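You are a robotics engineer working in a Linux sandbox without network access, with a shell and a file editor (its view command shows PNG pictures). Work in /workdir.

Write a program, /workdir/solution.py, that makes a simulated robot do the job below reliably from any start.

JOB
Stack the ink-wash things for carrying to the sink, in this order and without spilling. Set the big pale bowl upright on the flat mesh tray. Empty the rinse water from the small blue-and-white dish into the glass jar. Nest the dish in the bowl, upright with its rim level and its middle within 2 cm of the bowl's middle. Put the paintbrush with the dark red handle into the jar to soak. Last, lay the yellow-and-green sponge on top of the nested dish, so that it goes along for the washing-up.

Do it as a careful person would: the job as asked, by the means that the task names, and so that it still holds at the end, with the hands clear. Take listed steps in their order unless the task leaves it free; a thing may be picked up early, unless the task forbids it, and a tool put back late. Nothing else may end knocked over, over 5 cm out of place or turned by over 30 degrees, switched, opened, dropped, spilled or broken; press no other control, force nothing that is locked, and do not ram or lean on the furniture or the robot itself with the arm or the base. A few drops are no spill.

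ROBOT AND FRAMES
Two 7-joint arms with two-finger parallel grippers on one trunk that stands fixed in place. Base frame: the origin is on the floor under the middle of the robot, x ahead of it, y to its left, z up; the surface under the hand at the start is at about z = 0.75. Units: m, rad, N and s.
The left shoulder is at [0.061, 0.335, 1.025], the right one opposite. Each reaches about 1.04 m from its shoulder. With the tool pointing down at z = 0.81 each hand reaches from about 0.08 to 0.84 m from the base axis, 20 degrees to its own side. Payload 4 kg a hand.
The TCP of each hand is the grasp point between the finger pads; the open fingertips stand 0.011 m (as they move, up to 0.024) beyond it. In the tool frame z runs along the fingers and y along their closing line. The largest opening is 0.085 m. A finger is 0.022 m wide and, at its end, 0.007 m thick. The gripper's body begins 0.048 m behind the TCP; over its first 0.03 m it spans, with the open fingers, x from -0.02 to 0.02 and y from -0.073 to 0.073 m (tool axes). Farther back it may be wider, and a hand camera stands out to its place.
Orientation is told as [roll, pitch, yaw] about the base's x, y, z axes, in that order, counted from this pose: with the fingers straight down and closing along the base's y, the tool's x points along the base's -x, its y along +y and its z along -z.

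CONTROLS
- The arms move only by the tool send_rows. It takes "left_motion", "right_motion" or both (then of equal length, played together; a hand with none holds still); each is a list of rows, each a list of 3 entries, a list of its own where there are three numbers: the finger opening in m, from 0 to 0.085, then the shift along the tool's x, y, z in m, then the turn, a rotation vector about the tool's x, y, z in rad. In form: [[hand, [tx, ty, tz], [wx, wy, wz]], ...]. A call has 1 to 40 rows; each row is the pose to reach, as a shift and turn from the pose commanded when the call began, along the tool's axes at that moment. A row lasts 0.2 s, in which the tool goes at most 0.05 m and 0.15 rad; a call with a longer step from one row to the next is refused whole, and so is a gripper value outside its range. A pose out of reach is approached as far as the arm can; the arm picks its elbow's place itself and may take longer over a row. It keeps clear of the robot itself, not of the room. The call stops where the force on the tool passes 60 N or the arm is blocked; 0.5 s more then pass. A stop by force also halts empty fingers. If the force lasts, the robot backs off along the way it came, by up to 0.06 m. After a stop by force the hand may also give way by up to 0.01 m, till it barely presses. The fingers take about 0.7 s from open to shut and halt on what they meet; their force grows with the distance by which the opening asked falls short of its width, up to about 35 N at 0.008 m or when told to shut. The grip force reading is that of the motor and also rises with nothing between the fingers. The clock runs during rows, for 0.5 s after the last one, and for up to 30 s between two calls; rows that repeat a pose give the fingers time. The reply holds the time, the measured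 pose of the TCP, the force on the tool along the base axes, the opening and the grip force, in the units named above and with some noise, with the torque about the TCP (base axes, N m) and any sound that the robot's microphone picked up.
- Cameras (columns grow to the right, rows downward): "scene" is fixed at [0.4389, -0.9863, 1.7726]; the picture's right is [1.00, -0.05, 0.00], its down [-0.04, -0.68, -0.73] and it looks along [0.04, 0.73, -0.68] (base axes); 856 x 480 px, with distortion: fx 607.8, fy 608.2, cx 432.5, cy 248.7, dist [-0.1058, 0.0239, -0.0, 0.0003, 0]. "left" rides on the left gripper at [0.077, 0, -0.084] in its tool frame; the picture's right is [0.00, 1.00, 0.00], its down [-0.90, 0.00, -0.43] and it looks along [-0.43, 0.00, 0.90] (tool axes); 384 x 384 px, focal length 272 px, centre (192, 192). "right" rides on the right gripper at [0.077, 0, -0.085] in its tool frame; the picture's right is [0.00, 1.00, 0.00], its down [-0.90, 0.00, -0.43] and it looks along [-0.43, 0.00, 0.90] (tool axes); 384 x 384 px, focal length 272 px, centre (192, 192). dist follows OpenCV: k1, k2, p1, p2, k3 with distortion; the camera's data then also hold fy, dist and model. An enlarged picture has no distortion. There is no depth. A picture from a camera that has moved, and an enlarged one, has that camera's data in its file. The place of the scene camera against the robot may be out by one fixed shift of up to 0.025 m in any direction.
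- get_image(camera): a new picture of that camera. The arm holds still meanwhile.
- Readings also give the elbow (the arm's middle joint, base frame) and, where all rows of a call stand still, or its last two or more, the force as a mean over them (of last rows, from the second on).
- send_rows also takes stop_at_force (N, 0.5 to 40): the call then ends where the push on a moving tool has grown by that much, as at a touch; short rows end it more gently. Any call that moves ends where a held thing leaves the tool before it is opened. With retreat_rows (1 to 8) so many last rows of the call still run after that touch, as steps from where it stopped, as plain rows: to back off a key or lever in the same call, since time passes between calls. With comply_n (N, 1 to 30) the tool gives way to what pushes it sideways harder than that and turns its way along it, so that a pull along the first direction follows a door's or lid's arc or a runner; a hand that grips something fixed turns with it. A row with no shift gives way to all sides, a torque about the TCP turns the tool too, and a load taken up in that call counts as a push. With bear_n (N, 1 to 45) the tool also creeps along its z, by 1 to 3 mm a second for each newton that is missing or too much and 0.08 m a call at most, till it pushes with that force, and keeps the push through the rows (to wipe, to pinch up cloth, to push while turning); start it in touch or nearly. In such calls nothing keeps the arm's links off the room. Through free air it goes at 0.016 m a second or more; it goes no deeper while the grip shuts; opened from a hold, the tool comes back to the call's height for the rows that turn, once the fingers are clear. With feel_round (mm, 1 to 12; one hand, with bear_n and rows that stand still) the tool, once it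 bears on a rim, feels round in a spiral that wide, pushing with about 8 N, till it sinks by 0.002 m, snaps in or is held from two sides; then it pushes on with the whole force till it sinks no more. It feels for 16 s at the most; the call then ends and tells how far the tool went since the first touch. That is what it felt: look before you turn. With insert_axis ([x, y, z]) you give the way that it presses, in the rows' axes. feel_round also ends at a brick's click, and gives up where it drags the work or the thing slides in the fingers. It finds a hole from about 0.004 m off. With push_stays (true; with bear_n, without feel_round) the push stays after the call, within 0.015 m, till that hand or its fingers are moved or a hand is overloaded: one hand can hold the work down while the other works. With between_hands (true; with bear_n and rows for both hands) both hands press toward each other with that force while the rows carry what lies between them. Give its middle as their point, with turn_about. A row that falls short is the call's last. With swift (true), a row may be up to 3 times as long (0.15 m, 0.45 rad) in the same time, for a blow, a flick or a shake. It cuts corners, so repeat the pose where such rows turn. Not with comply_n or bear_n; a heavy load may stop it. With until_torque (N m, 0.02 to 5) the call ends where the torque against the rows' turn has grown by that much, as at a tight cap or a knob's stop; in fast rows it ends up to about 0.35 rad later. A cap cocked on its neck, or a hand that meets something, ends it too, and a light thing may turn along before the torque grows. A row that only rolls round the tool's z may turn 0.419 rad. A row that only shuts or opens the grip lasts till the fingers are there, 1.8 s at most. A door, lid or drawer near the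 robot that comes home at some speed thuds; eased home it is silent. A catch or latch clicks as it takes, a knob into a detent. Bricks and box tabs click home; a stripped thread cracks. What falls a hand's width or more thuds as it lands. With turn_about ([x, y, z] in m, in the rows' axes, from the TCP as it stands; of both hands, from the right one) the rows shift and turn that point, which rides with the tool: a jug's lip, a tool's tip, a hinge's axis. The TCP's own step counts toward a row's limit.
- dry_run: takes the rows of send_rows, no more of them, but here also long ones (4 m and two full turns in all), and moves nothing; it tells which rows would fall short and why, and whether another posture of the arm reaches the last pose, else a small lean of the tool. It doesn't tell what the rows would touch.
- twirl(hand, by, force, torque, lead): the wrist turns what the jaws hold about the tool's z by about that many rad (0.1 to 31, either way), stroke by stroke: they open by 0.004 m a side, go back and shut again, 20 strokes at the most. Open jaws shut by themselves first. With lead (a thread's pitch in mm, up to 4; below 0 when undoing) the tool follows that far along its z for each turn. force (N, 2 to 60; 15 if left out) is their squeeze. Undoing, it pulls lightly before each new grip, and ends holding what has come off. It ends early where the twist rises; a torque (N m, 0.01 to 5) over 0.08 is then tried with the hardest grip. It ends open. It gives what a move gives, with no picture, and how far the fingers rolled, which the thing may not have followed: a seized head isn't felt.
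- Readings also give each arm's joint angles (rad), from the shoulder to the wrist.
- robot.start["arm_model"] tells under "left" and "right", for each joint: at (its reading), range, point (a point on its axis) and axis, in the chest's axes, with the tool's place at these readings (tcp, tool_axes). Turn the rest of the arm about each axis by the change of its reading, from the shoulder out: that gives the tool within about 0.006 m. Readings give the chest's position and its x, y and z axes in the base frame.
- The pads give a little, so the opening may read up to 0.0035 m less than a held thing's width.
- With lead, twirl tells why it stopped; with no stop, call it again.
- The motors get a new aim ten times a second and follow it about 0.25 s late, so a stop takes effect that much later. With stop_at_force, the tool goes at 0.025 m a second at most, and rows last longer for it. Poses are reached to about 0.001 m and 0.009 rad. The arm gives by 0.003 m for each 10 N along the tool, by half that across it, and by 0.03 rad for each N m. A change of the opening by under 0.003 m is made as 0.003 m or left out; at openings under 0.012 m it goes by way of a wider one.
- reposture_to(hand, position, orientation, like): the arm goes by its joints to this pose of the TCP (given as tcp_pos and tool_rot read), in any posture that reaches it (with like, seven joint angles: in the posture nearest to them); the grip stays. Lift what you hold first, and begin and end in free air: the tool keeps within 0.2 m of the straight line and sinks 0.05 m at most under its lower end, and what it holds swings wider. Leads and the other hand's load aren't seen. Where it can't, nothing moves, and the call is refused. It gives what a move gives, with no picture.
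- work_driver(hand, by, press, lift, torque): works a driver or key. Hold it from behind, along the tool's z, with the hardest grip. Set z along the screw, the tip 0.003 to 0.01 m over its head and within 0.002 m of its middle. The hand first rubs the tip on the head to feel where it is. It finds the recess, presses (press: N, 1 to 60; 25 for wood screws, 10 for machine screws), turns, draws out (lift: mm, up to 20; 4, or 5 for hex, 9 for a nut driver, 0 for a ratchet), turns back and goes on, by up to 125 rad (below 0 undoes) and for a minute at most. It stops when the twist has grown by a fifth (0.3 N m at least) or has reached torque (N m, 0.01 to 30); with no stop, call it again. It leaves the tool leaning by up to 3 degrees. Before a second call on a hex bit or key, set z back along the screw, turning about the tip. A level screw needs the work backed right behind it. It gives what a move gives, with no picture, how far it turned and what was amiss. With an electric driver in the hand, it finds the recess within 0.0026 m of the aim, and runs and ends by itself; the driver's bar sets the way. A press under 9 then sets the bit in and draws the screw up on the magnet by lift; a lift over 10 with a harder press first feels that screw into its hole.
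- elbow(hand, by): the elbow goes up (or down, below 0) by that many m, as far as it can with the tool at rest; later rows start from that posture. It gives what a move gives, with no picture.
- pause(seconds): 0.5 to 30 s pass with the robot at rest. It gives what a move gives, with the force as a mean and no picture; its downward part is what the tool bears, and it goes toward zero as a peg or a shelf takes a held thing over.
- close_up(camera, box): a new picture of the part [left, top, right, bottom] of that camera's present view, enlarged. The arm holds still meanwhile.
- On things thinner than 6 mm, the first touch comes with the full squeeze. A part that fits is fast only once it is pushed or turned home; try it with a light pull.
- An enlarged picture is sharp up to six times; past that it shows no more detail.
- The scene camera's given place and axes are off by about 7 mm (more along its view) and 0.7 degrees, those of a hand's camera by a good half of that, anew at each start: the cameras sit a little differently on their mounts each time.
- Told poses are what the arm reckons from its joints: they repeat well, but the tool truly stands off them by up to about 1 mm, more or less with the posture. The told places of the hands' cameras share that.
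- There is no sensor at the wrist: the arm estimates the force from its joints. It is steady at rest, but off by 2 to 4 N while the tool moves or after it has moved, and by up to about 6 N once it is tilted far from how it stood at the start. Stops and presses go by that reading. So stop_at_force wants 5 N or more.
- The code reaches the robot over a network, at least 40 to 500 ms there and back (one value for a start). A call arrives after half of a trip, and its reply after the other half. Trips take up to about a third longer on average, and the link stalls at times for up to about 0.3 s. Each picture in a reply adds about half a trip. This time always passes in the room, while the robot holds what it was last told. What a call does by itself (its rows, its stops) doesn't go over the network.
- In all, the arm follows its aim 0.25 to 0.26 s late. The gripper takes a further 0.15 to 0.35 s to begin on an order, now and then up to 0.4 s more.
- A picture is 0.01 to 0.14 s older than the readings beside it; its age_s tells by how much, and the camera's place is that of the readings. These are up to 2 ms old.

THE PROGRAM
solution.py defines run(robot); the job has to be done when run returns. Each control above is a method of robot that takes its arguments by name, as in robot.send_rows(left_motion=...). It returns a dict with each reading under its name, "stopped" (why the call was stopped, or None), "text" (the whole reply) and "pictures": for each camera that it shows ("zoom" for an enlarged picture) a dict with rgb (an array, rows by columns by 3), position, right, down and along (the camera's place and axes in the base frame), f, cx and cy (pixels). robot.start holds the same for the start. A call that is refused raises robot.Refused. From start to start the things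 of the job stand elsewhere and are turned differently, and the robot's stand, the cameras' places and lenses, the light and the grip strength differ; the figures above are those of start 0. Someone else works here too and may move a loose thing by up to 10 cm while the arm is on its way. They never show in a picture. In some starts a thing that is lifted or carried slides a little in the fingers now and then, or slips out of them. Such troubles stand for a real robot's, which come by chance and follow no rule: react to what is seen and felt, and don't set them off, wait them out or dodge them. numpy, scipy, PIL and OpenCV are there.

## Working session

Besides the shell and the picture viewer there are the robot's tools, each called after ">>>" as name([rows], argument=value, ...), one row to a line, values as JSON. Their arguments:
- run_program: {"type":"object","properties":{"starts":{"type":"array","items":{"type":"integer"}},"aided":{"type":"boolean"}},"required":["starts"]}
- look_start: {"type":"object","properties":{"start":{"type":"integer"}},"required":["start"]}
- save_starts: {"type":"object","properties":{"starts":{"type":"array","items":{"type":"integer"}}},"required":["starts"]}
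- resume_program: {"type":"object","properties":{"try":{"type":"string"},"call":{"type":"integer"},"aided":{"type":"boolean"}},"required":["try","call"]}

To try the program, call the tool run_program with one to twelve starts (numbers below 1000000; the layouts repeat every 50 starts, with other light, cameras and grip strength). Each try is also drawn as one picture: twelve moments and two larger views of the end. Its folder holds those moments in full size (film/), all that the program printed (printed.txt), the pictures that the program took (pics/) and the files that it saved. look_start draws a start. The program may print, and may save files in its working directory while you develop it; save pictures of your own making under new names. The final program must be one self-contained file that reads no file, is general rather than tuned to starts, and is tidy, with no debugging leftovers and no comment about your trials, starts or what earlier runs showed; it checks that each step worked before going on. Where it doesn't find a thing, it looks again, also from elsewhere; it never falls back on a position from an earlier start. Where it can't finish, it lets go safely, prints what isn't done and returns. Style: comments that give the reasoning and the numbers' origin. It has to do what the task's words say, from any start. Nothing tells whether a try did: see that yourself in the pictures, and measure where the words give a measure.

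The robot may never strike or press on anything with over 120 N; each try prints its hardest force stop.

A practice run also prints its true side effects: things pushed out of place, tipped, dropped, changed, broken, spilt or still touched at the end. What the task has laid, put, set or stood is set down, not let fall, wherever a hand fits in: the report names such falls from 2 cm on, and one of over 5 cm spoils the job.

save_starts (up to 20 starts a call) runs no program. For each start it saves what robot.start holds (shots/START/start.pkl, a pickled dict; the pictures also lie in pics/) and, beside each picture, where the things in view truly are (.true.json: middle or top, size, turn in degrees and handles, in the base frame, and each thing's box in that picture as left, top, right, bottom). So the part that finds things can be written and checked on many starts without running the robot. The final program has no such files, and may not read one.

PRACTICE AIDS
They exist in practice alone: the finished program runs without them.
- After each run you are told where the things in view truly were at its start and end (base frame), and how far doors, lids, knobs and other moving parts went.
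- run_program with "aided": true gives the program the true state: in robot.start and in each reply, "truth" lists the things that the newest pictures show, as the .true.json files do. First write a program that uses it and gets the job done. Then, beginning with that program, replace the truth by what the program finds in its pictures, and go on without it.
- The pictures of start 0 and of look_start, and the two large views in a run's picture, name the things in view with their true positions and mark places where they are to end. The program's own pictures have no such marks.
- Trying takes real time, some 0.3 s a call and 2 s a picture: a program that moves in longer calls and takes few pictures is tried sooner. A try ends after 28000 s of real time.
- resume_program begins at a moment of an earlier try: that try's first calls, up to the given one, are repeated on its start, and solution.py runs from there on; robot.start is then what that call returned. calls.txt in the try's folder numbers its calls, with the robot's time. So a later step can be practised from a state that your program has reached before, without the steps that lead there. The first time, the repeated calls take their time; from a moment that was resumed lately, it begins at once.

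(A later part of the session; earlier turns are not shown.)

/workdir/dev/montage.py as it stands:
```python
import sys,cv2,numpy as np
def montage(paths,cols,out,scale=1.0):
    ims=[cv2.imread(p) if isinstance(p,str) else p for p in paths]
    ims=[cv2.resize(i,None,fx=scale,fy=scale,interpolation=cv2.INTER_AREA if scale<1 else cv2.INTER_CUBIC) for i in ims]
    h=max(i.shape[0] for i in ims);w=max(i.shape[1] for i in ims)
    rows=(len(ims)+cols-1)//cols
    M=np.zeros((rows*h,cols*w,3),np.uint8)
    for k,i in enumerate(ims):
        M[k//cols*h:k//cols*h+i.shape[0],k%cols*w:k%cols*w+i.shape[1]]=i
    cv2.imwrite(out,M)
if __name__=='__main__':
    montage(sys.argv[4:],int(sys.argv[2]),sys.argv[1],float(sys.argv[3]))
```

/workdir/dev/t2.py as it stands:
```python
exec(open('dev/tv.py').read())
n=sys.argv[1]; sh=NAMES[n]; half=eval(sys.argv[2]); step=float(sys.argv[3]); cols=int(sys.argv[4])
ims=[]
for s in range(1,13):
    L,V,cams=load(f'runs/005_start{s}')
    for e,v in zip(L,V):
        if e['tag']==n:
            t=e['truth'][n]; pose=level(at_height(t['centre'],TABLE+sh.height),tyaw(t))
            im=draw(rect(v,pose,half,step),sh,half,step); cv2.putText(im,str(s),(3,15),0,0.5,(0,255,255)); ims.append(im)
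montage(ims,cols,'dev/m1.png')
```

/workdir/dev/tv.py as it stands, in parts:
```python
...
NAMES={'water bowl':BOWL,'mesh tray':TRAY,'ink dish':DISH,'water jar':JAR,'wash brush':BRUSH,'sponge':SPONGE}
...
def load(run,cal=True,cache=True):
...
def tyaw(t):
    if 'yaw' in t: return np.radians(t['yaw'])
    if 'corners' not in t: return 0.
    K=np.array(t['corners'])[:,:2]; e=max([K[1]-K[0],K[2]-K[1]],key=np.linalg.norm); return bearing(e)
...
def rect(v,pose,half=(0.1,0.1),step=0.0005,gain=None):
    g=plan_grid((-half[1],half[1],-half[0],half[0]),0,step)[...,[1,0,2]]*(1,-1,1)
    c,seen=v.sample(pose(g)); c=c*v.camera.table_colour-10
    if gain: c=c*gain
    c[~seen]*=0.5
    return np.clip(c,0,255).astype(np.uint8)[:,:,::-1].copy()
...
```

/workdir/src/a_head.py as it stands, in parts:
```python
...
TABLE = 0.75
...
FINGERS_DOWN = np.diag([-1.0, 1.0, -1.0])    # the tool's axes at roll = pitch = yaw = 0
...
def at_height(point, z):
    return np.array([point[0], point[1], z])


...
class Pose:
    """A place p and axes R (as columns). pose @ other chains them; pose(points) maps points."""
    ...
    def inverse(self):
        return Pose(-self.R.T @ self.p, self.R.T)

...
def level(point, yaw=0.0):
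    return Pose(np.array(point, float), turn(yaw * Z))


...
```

View /workdir/dev/m1.png

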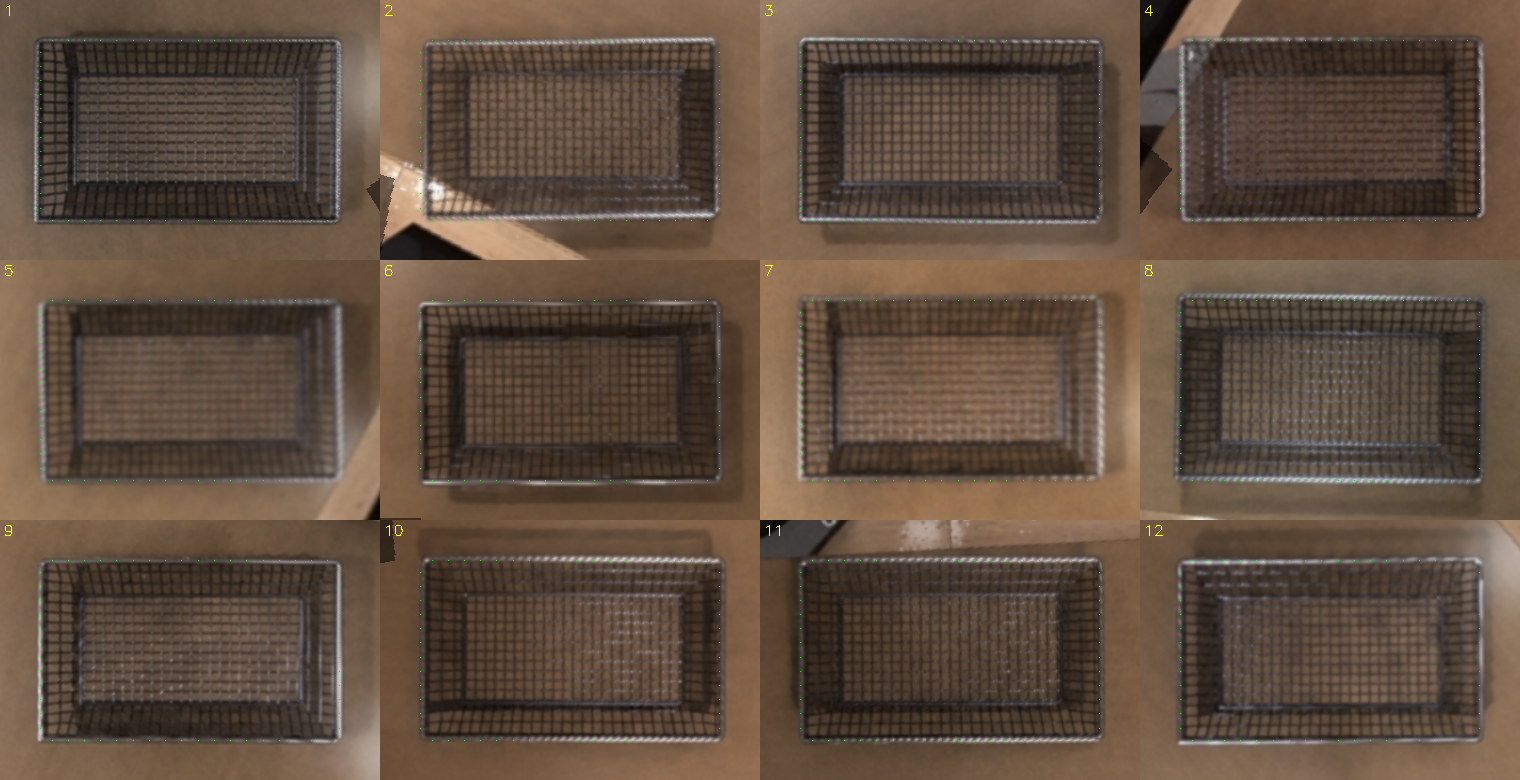

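```bash
cd /workdir && python dev/t2.py "water jar" "(0.06,0.06)" 0.0005 6 && cp dev/m1.png dev/m2.png && python dev/t2.py "water bowl" "(0.096,0.096)" 0.0008 6 && python -c "
import cv2,numpy as np
a=cv2.imread('dev/m2.png');b=cv2.imread('dev/m1.png');w=min(a.shape[1],b.shape[1]);cv2.imwrite('dev/m1.png',np.vstack([a[:,:w],b[:,:w]]))"
```

```text
(no output)
```

View /workdir/dev/m1.png

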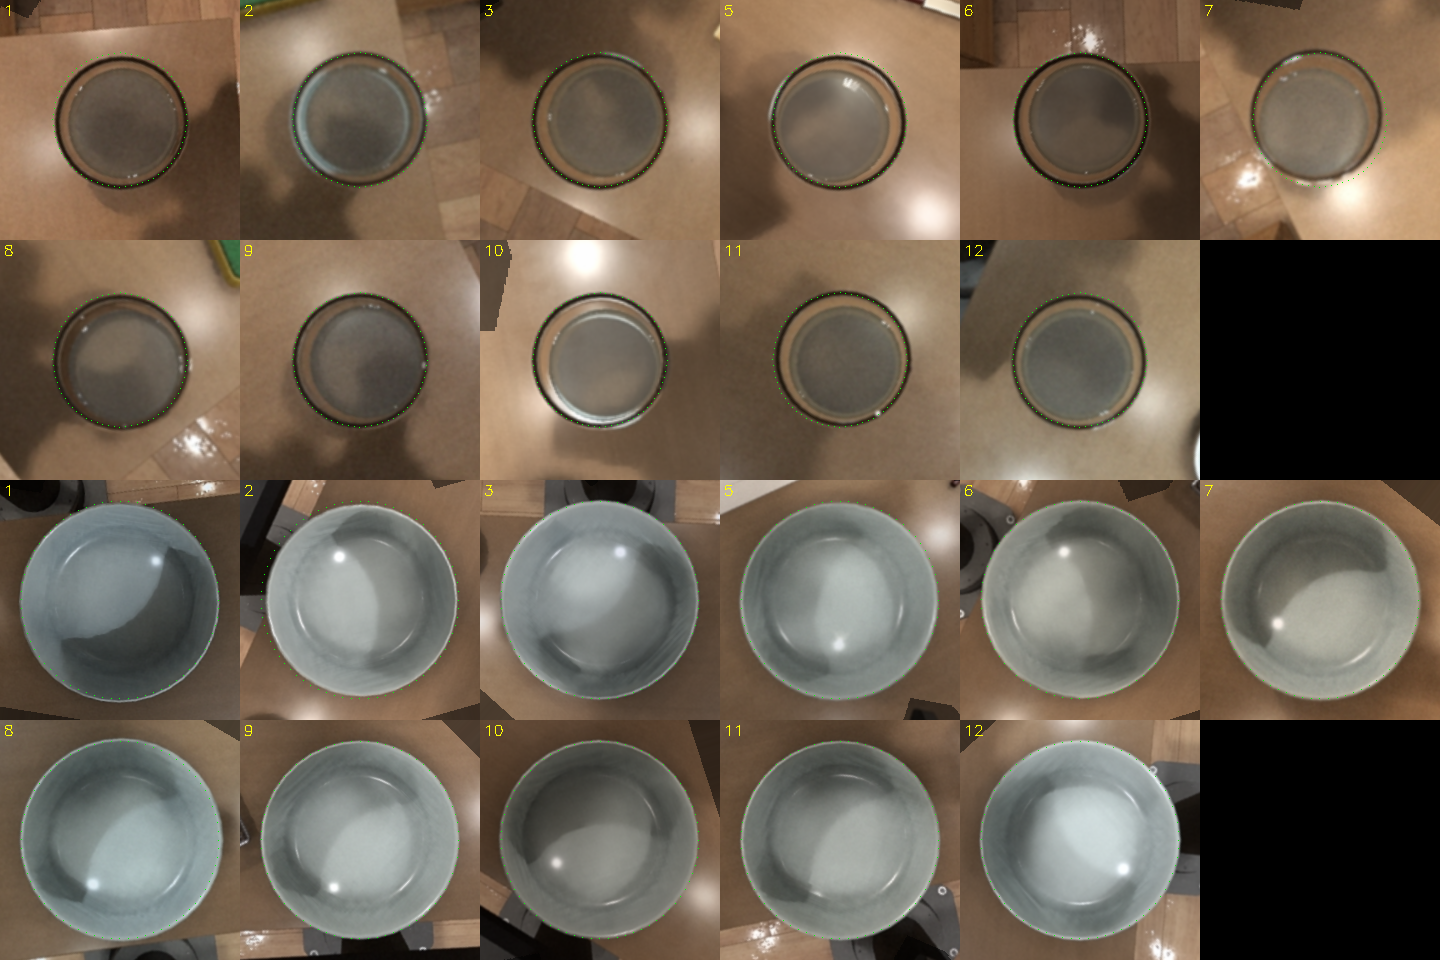

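```bash
cd /workdir && cat > dev/t3.py <<'EOF'
exec(open('dev/tv.py').read())
for s in range(1,13):
    L,V,cams=load(f'runs/005_start{s}')
    T=L[-1]['truth']
    print(s,[(NAMES[n].name,T[n].get('size')) for n in NAMES if n in T])
    print('   ',[(e['tag'][:5],round(e['pic']['f'],1),e['pic'].get('age_s')) for e in L if e['cam']!='scene' and e['tag'] in NAMES])
EOF
python dev/t3.py; grep -c . runs/005_start2/printed.txt; cut -c1-220 runs/005_start2/printed.txt | head -40
```

```text
1 [('bowl', [0.16, 0.156, 0.051]), ('tray', [0.15, 0.09, 0.017]), ('dish', [0.076, 0.074, 0.027]), ('jar', [0.074, 0.074, 0.095]), ('brush', [0.19, 0.012, 0.008]), ('sponge', None)]
    [('mesh ', 272.2, 0.04), ('water', 272.2, 0.05), ('water', 272.2, 0.046), ('ink d', 272.2, 0.046), ('wash ', 272.2, 0.036), ('spong', 272.2, 0.049)]
2 [('bowl', [0.16, 0.156, 0.051]), ('tray', [0.15, 0.09, 0.017]), ('dish', [0.076, 0.074, 0.027]), ('jar', [0.074, 0.074, 0.095]), ('brush', [0.19, 0.012, 0.008]), ('sponge', None)]
    [('mesh ', 272.2, 0.042), ('water', 272.2, 0.046), ('water', 272.2, 0.037), ('ink d', 272.2, 0.034), ('wash ', 272.2, 0.044), ('spong', 272.2, 0.042)]
3 [('bowl', [0.16, 0.156, 0.051]), ('tray', [0.15, 0.09, 0.017]), ('dish', [0.076, 0.074, 0.027]), ('jar', [0.074, 0.074, 0.095]), ('brush', [0.19, 0.012, 0.008]), ('sponge', None)]
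    [('mesh ', 272.2, 0.125), ('water', 272.2, 0.098), ('water', 272.2, 0.108), ('ink d', 272.2, 0.114), ('wash ', 272.2, 0.12), ('spong', 272.2, 0.11)]
4 [('bowl', [0.16, 0.156, 0.051]), ('tray', [0.15, 0.09, 0.017]), ('dish', [0.076, 0.074, 0.027]), ('jar', [0.074, 0.074, 0.095]), ('brush', [0.19, 0.012, 0.008]), ('sponge', None)]
    [('mesh ', 272.2, 0.047)]
5 [('bowl', [0.16, 0.156, 0.051]), ('tray', [0.15, 0.09, 0.017]), ('dish', [0.076, 0.074, 0.027]), ('jar', [0.074, 0.074, 0.095]), ('brush', [0.19, 0.012, 0.008]), ('sponge', None)]
    [('mesh ', 272.2, 0.08), ('water', 272.2, 0.1), ('water', 272.2, 0.11), ('ink d', 272.2, 0.109), ('wash ', 272.2, 0.105), ('spong', 272.2, 0.082)]
6 [('bowl', [0.16, 0.156, 0.051]), ('tray', [0.15, 0.09, 0.017]), ('dish', [0.076, 0.074, 0.027]), ('jar', [0.074, 0.074, 0.095]), ('brush', [0.19, 0.012, 0.008]), ('sponge', None)]
    [('mesh ', 272.2, 0.042), ('water', 272.2, 0.035), ('water', 272.2, 0.039), ('ink d', 272.2, 0.02), ('wash ', 272.2, 0.022), ('spong', 272.2, 0.038)]
7 [('bowl', [0.16, 0.156, 0.051]), ('tray', [0.15, 0.09, 0.017]), ('dish', [0.076, 0.074, 0.027]), ('jar', [0.074, 0.074, 0.095]), ('brush', [0.19, 0.012, 0.008]), ('sponge', None)]
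    [('mesh ', 272.2, 0.05), ('water', 272.2, 0.051), ('water', 272.2, 0.021), ('ink d', 272.2, 0.021), ('wash ', 272.2, 0.041), ('spong', 272.2, 0.027)]
8 [('bowl', [0.16, 0.156, 0.051]), ('tray', [0.15, 0.09, 0.017]), ('dish', [0.076, 0.074, 0.027]), ('jar', [0.074, 0.074, 0.095]), ('brush', [0.19, 0.012, 0.008]), ('sponge', None)]
    [('mesh ', 272.2, 0.122), ('water', 272.2, 0.12), ('water', 272.2, 0.133), ('ink d', 272.2, 0.133), ('wash ', 272.2, 0.134), ('spong', 272.2, 0.133)]
9 [('bowl', [0.16, 0.156, 0.051]), ('tray', [0.15, 0.09, 0.017]), ('dish', [0.076, 0.074, 0.027]), ('jar', [0.074, 0.074, 0.095]), ('brush', [0.19, 0.012, 0.008]), ('sponge', None)]
    [('mesh ', 272.2, 0.032), ('water', 272.2, 0.043), ('water', 272.2, 0.029), ('ink d', 272.2, 0.044), ('wash ', 272.2, 0.041), ('spong', 272.2, 0.039)]
10 [('bowl', [0.16, 0.156, 0.051]), ('tray', [0.15, 0.09, 0.017]), ('dish', [0.076, 0.074, 0.027]), ('jar', [0.074, 0.074, 0.095]), ('brush', [0.19, 0.012, 0.008]), ('sponge', None)]
    [('mesh ', 272.2, 0.05), ('water', 272.2, 0.025), ('water', 272.2, 0.036), ('ink d', 272.2, 0.024), ('wash ', 272.2, 0.04), ('spong', 272.2, 0.015)]
11 [('bowl', [0.16, 0.156, 0.051]), ('tray', [0.15, 0.09, 0.017]), ('dish', [0.076, 0.074, 0.027]), ('jar', [0.074, 0.074, 0.095]), ('brush', [0.19, 0.012, 0.008]), ('sponge', None)]
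    [('mesh ', 272.2, 0.085), ('water', 272.2, 0.085), ('water', 272.2, 0.091), ('ink d', 272.2, 0.102), ('wash ', 272.2, 0.108), ('spong', 272.2, 0.106)]
12 [('bowl', [0.16, 0.156, 0.051]), ('tray', [0.15, 0.09, 0.017]), ('dish', [0.076, 0.074, 0.027]), ('jar', [0.074, 0.074, 0.095]), ('brush', [0.19, 0.012, 0.008]), ('sponge', None)]
    [('mesh ', 272.2, 0.111), ('water', 272.2, 0.083), ('water', 272.2, 0.085), ('ink d', 272.2, 0.092), ('wash ', 272.2, 0.095), ('spong', 272.2, 0.104)]
14
left [0.5   0.304 1.091] [0.   0.44 1.57] err [0.0005 0.0001 0.0007] 0.006 J [-0.22  0.34  0.04  1.39 -0.44  1.53  1.87] F [-0.7, -0.4, 1.2] op 0.0853 0.1 t 3.4
left [0.59  0.215 1.041] [0.   0.44 2.67] err [-0.0007  0.001  -0.0021] 0.009 J [ 0.39  0.3   0.34  1.64 -0.34  0.84  0.57] F [0.5, 0.6, 0.7] op 0.0853 0.1 t 6.5
left [0.472 0.37  1.109] [0.   0.1  3.14] err [ 0.0008 -0.0006  0.0001] 0.006 J [ 0.31  0.17  0.52  1.49 -0.11  1.4   0.21] F [-1.0, 1.6, -0.5] op 0.0853 0.1 t 9.2
right [ 0.55  -0.284  1.091] [ 0.    0.44 -1.57] err [ 0.0007 -0.0001 -0.0007] 0.003 J [ 0.07  0.47  0.41  1.22 -0.6   1.63  1.9 ] F [0.5, -1.8, -0.5] op 0.0853 0.1 t 17.1
right [ 0.626 -0.22   1.091] [ 0.    0.44 -3.14] err [-0.0001 -0.0009  0.0014] 0.007 J [ 0.83  0.41  0.9   1.43 -0.34  1.01  0.06] F [1.1, -1.8, -1.4] op 0.0853 0.1 t 20.0
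right [ 0.455 -0.199  1.109] [ 0.    0.1  -3.46] err [-0.001   0.      0.0004] 0.006 J [ 1.13  0.24  1.01  1.48 -0.17  1.43 -0.44] F [0.1, -0.7, -1.0] op 0.0853 0.1 t 21.8
   TEXT ['left hand out of reach, approached as far as the arm can: row 6 (row 6: joint 4 at its end (1 is at the shoulder); short by 0.01 m and 0.017 rad)']
left [0.223 0.368 0.897] [0.   0.3  3.37] err [0.0429 0.0005 0.0371] 0.053 J [ 0.13 -0.3   0.22  2.53  0.15  0.65 -0.21] F [0.4, 0.6, -0.4] op 0.0853 0.0 t 24.2
left [0.263 0.091 0.927] [0.   0.3  2.28] err [-0.0004  0.0001  0.    ] 0.005 J [-1.04 -0.6  -1.28  2.33 -0.96  0.96  1.18] F [-0.1, -0.4, 0.5] op 0.0853 0.0 t 30.6
left [0.4  0.45 1.05] [0.   0.3  2.28] err [-0.001  -0.0005  0.0001] 0.004 J [-1.31  0.16 -0.82  1.78 -0.19  1.2   1.43] F [0.2, 0.8, 1.3] op 0.0853 0.1 t 34.3
right [ 0.313 -0.399  0.941] [ 0.    0.44 -2.51] err [-0.0008 -0.     -0.0007] 0.007 J [ 1.13 -0.85  1.14  2.43  0.69  0.84  0.23] F [0.6, -1.2, -1.3] op 0.0853 0.0 t 36.7
right [ 0.267 -0.172  0.881] [ 0.    0.44 -1.6 ] err [ 0.001  -0.0001  0.0008] 0.009 J [-0.12  0.16 -0.28  2.5  -0.79  0.55  2.09] F [0.5, -1.6, 1.0] op 0.0853 0.1 t 44.0
right [ 0.75  -0.361  0.891] [ 0.    0.44 -2.98] err [-0.0002 -0.002  -0.0006] 0.005 J [ 0.11  0.78  0.4   1.35 -0.64  0.71  0.7 ] F [1.0, -0.7, -1.1] op 0.0853 0.1 t 47.1
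right [ 0.43  -0.344  0.871] [ 0.    0.44 -3.18] err [-0.0007  0.0006  0.0007] 0.001 J [ 0.02  0.24  0.07  2.45 -0.86  0.03  0.86] F [1.5, 0.0, -1.1] op 0.0853 0.1 t 49.4
```

```bash
cd /workdir && cat > dev/t2s.py <<'EOF'
exec(open('dev/tv.py').read())
n=sys.argv[1]; sh=NAMES[n]; half=eval(sys.argv[2]); step=float(sys.argv[3]); cols=int(sys.argv[4]); cam=sys.argv[5]
ims=[]
for s in range(1,13):
    L,V,cams=load(f'runs/005_start{s}')
    for e,v in zip(L,V):
        if e['tag'] in('start','survey') and e['cam']==cam:
            t=L[-1]['truth'][n]; pose=level(at_height(t['centre'],TABLE+sh.height),tyaw(t))
            im=rect(v,pose,half,step); cv2.putText(im,str(s),(3,15),0,0.5,(0,255,255)); ims.append(im)
montage(ims,cols,'dev/m1.png')
EOF
python dev/t2s.py "water jar" "(0.07,0.07)" 0.00075 8 right
```

```text
(no output)
```

View /workdir/dev/m1.png

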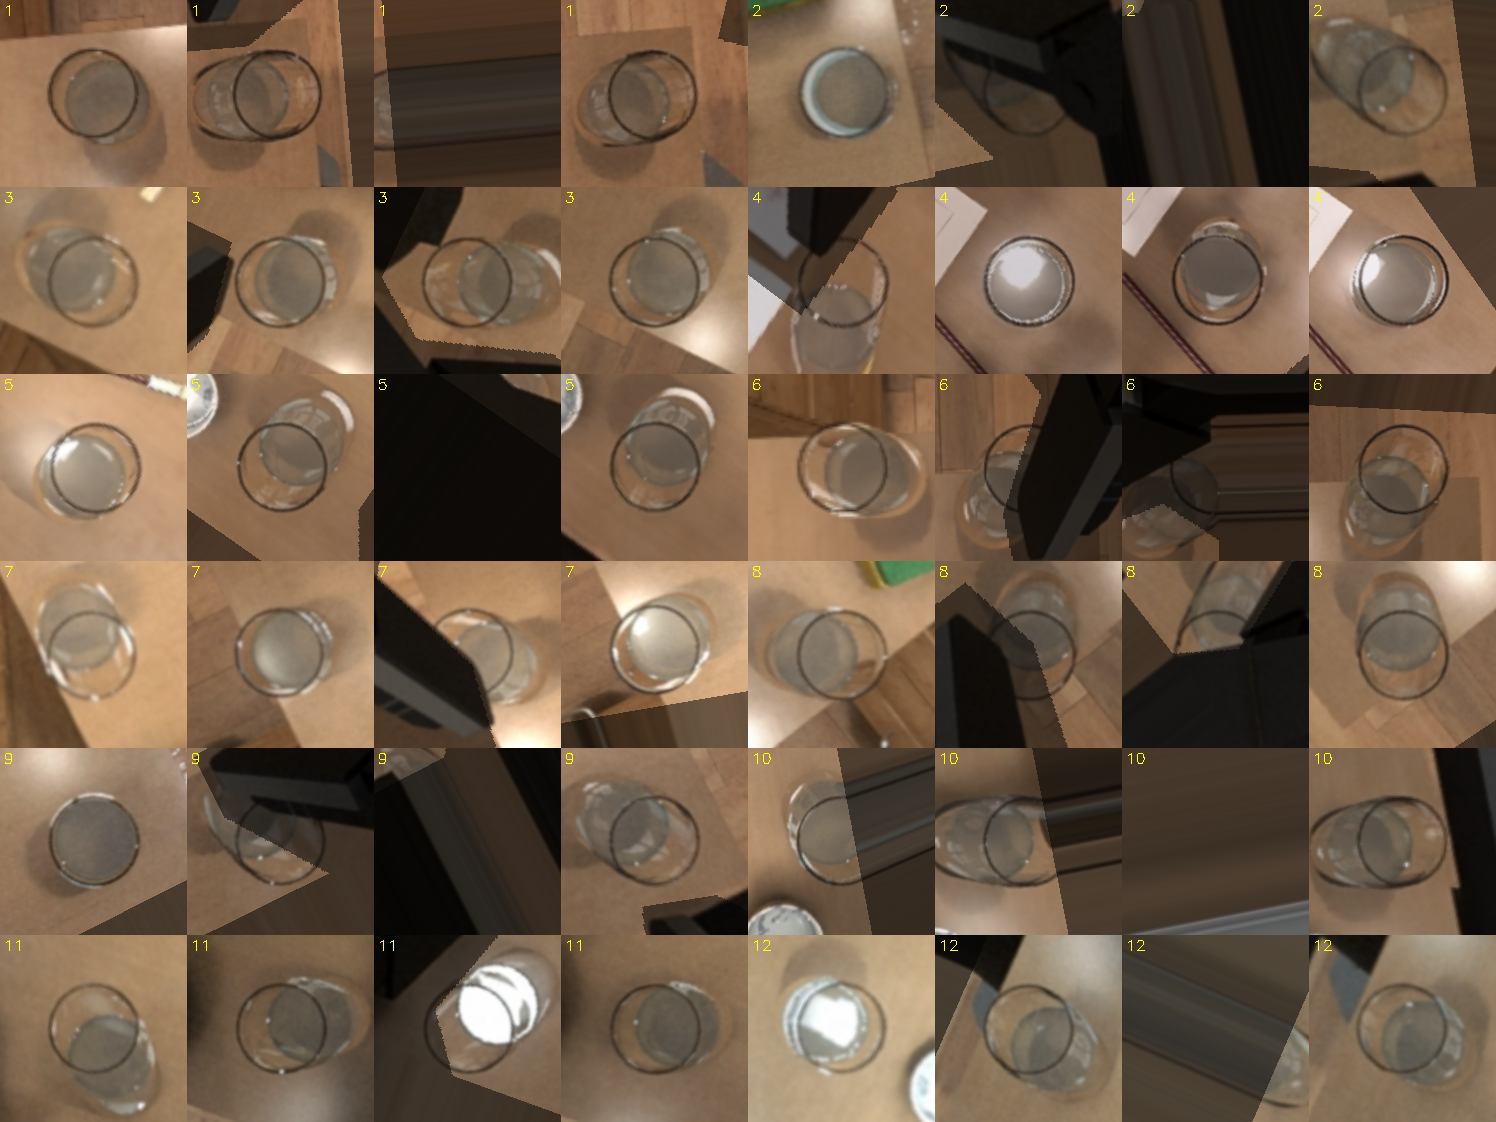

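```bash
cd /workdir && python - <<'EOF'
import pickle,json,glob,numpy as np
S=pickle.load(open('shots/0/start.pkl','rb'))
print(list(S.keys()))
for h in('left','right'):
    print(h,json.dumps(S['arm_model'][h],default=lambda a:np.round(a,4).tolist()))
import collections
D=collections.defaultdict(dict)
for s in range(20):
    for f in glob.glob(f'shots/{s}/pics/*.true.json'):
        J=json.load(open(f)); J=J['things'] if isinstance(J,dict) and 'things' in J else J
        for t in J: D[t['name']][s]=t
for n,d in D.items():
    c=np.array([t.get('centre',t.get('top',[np.nan]*3)) for t in d.values()],float)
    print(n,len(d),np.round(c.min(0),2),np.round(c.max(0),2),list(d.values())[0].get('size'))
EOF
```

```text
['stopped', 'text', 't', 'left_tcp_pos', 'left_tool_rot', 'left_wrist_force', 'left_torque', 'left_opening', 'left_grip_force', 'left_joint angles', 'left_elbow', 'right_tcp_pos', 'right_tool_rot', 'right_wrist_force', 'right_torque', 'right_opening', 'right_grip_force', 'right_joint angles', 'right_elbow', 'chest position', 'chest axes', 'pictures', 'arm_model']
left {"at": [0.24138, 0.36442, -0.43947, 1.28456, 0.15237, 1.52489, 2.47959], "range": [[-3.05433, 3.05433], [-2.19911, 2.19911], [-3.05433, 3.05433], [0.03491, 2.53073], [-3.05433, 3.05433], [-2.04204, 2.04204], [-3.05433, 3.05433]], "point": [[0.06, 0.33, -0.1284], [0.0613, 0.3352, 0.0], [0.1356, 0.3235, 0.1966], [0.2046, 0.3006, 0.3941], [0.3649, 0.1676, 0.3856], [0.4483, 0.1023, 0.3808], [0.4482, 0.1022, 0.2133]], "axis": [[0.0, 0.0, -1.0], [0.239, 0.971, 0.0], [0.3461, -0.0852, 0.9343], [0.6023, 0.7837, -0.1516], [0.7878, -0.6142, -0.0455], [0.6149, 0.7886, 0.0], [0.0003, -0.0003, -1.0]], "slides": [false, false, false, false, false, false, false], "tcp": [0.4483, 0.1021, 0.0712], "tool_axes": [[-1.0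, 0.0003, -0.0003], [0.0003, 1.0, -0.0003], [0.0003, -0.0003, -1.0]]}
right {"at": [0.52185, -0.00017, 0.02059, 1.36485, 0.00017, 1.77535, 2.63841], "range": [[-3.05433, 3.05433], [-2.19911, 2.19911], [-3.05433, 3.05433], [0.03491, 2.53073], [-3.05433, 3.05433], [-2.04204, 2.04204], [-3.05433, 3.05433]], "point": [[0.06, -0.33, -0.1284], [0.0627, -0.3347, 0.0], [0.0658, -0.3402, 0.2104], [0.0627, -0.3346, 0.4208], [0.2386, -0.231, 0.4634], [0.3294, -0.181, 0.4851], [0.3296, -0.1808, 0.3177]], "axis": [[0.0, 0.0, 1.0], [-0.4985, 0.8669, 0.0], [0.0001, 0.0001, -1.0], [-0.4805, 0.877, 0.0], [-0.8584, -0.4703, -0.2047], [-0.4805, 0.877, -0.0001], [-0.0014, -0.0007, 1.0]], "slides": [false, false, false, false, false, false, false], "tcp": [0.3298, -0.1807, 0.1756], "tool_axes": [[-1.0, 0.002, -0.0014], [0.002, 1.0, 0.0007], [0.0014, 0.0007, -1.0]]}
water bowl 20 [ 0.3  -0.02  0.75] [0.5  0.24 0.75] [0.098, 0.098]
mesh tray 20 [0.28 0.21 0.76] [0.52 0.53 0.76] [0.15, 0.09, 0.017]
ink dish 20 [ 0.28 -0.35  0.76] [0.5  0.   0.76] [0.076, 0.074, 0.027]
water jar 20 [ 0.26 -0.39  0.8 ] [ 0.57 -0.1   0.8 ] [0.074, 0.074, 0.095]
wash brush 20 [ 0.46 -0.36  0.75] [ 0.9  -0.05  0.75] [0.19, 0.012, 0.008]
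sponge 20 [ 0.46 -0.37  0.77] [ 0.85 -0.22  0.77] None
list card 10 [ 0.56 -0.02  0.75] [0.66 0.08 0.75] [0.127, 0.089, 0.001]
swatch card 5 [0.68 0.   0.75] [0.78 0.1  0.75] [0.127, 0.089, 0.001]
wash card 6 [ 0.56 -0.17  0.75] [ 0.66 -0.07  0.75] [0.127, 0.089, 0.001]
mixing tile 2 [ 0.68 -0.12  0.75] [ 0.68 -0.12  0.75] [0.1, 0.1, 0.007]
ruler 1 [ 0.76 -0.04  0.75] [ 0.76 -0.04  0.75] [0.312, 0.034, 0.003]
pen cap 1 [0.73 0.24 0.76] [0.73 0.24 0.76] [0.014, 0.011, 0.036]
flower page 2 [0.63 0.27 0.76] [0.73 0.32 0.76] None
sketchbook 2 [0.63 0.27 0.76] [0.73 0.32 0.76] [0.211, 0.154, 0.021]
rubber stamp 1 [ 0.69 -0.51  0.84] [ 0.69 -0.51  0.84] [0.062, 0.032, 0.078]
```

```bash
cd /workdir && python dev/montage.py dev/m1.png 3 0.62 shots/{0,2,7,8,11,14,16,17,19}/pics/000_scene.png
```

```text
(no output)
```

View /workdir/dev/m1.png

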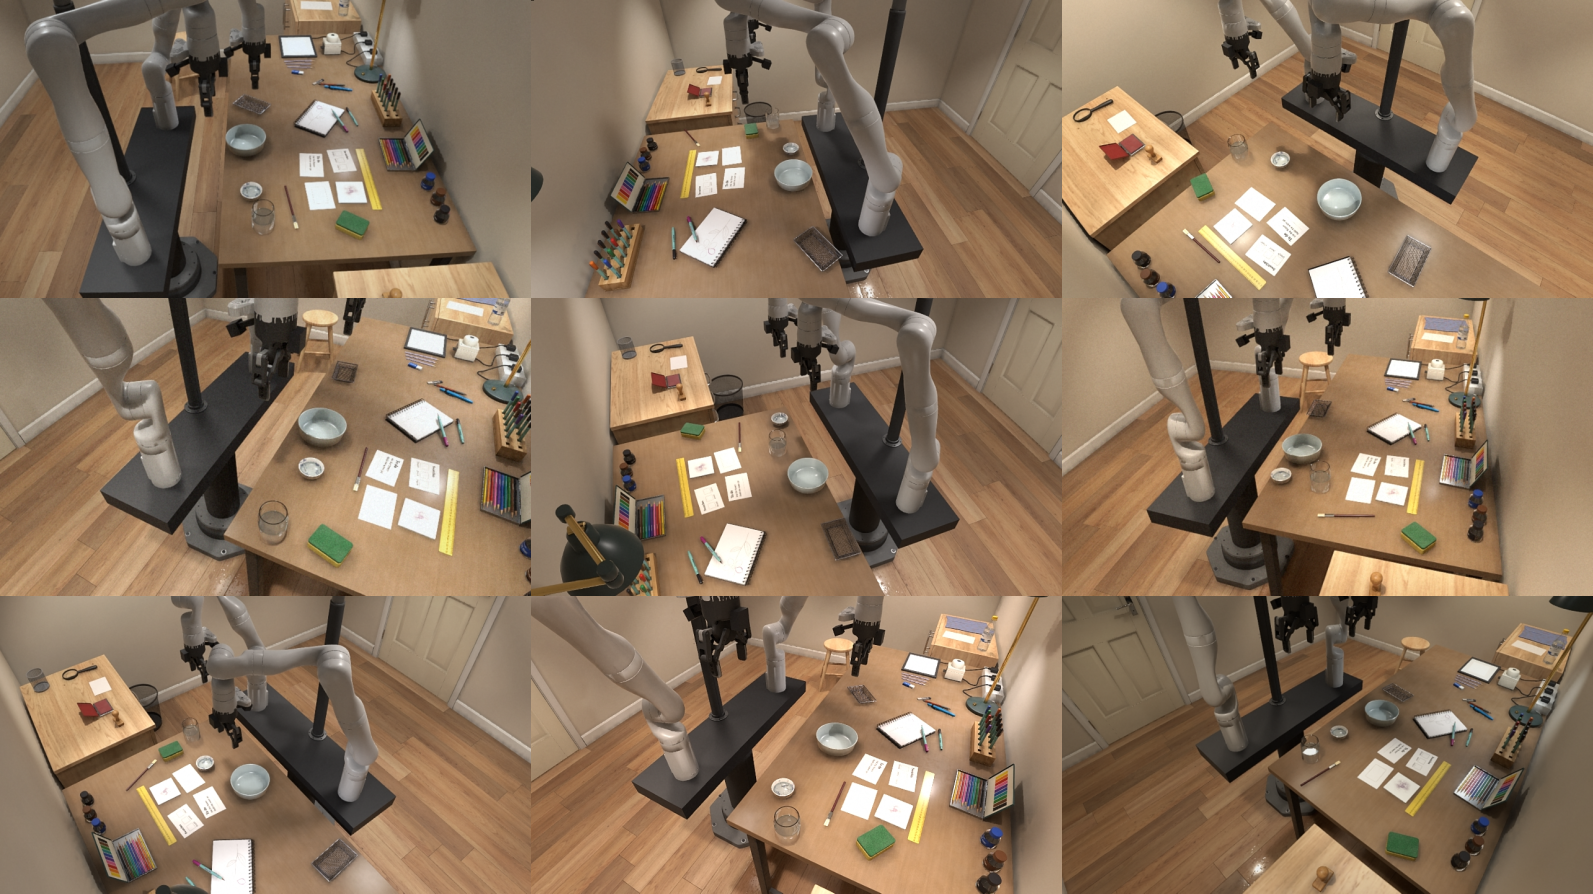

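```bash
cd /workdir && cat > dev/t4.py <<'EOF'
exec(open('dev/tv.py').read())
ims=[]
for s in (1,2,3,5,7,8):
    L,V,cams=load(f'runs/005_start{s}',cal=False)
    for h in('left','right'):
        e,v=[(e,v) for e,v in zip(L,V) if e['cam']==h and e['tag']=='survey'][0]
        st=e['state']; tool=Pose(np.array(st[h+'_tcp_pos']),Rotation.from_euler('xyz',st[h+'_tool_rot']).as_matrix()@FINGERS_DOWN)
        v.free[:]=1
        pose=tool@Pose(np.array([0,0,0.011]),np.array([[0,1.,0],[1,0,0],[0,0,-1]]))
        im=rect(v,pose,(0.066,0.03),0.00025,gain=1.6)
        for y in(-0.0425,0.0425):
            for x in(-0.011,0.011): cv2.circle(im,(int((y+0.066)/0.00025),int((0.03-x)/0.00025)),2,(0,255,0),-1)
        cv2.putText(im,f"{s} {h} {st[h+'_opening']}",(203,15),0,0.5,(0,255,255)); ims.append(im)
        print(s,h,np.round(tool.inverse()(v.told.p),4),np.round(tool.R.T@v.told.R[:,2],3))
montage(ims,3,'dev/m1.png')
EOF
python dev/t4.py
```

```text
1 left [ 0.0774  0.0005 -0.0844] [-0.43  -0.001  0.903]
1 right [ 0.0768  0.0003 -0.0843] [-0.432  0.001  0.902]
2 left [ 0.0771  0.0006 -0.084 ] [-0.431 -0.     0.902]
2 right [ 0.0769  0.0006 -0.0846] [-0.43  -0.001  0.903]
3 left [ 0.0766  0.0004 -0.0847] [-0.429  0.001  0.903]
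3 right [ 0.0769  0.0005 -0.0844] [-0.432 -0.001  0.902]
5 left [ 0.0762  0.0004 -0.0849] [-0.429 -0.003  0.903]
5 right [ 0.0767 -0.0001 -0.0845] [-0.432  0.004  0.902]
7 left [ 0.0768 -0.0002 -0.0844] [-0.428 -0.     0.904]
7 right [ 0.0767  0.0002 -0.0844] [-0.43   0.     0.903]
8 left [ 0.0769  0.0003 -0.0843] [-0.43   0.001  0.903]
8 right [ 0.0771 -0.0002 -0.0846] [-0.432 -0.001  0.902]
```

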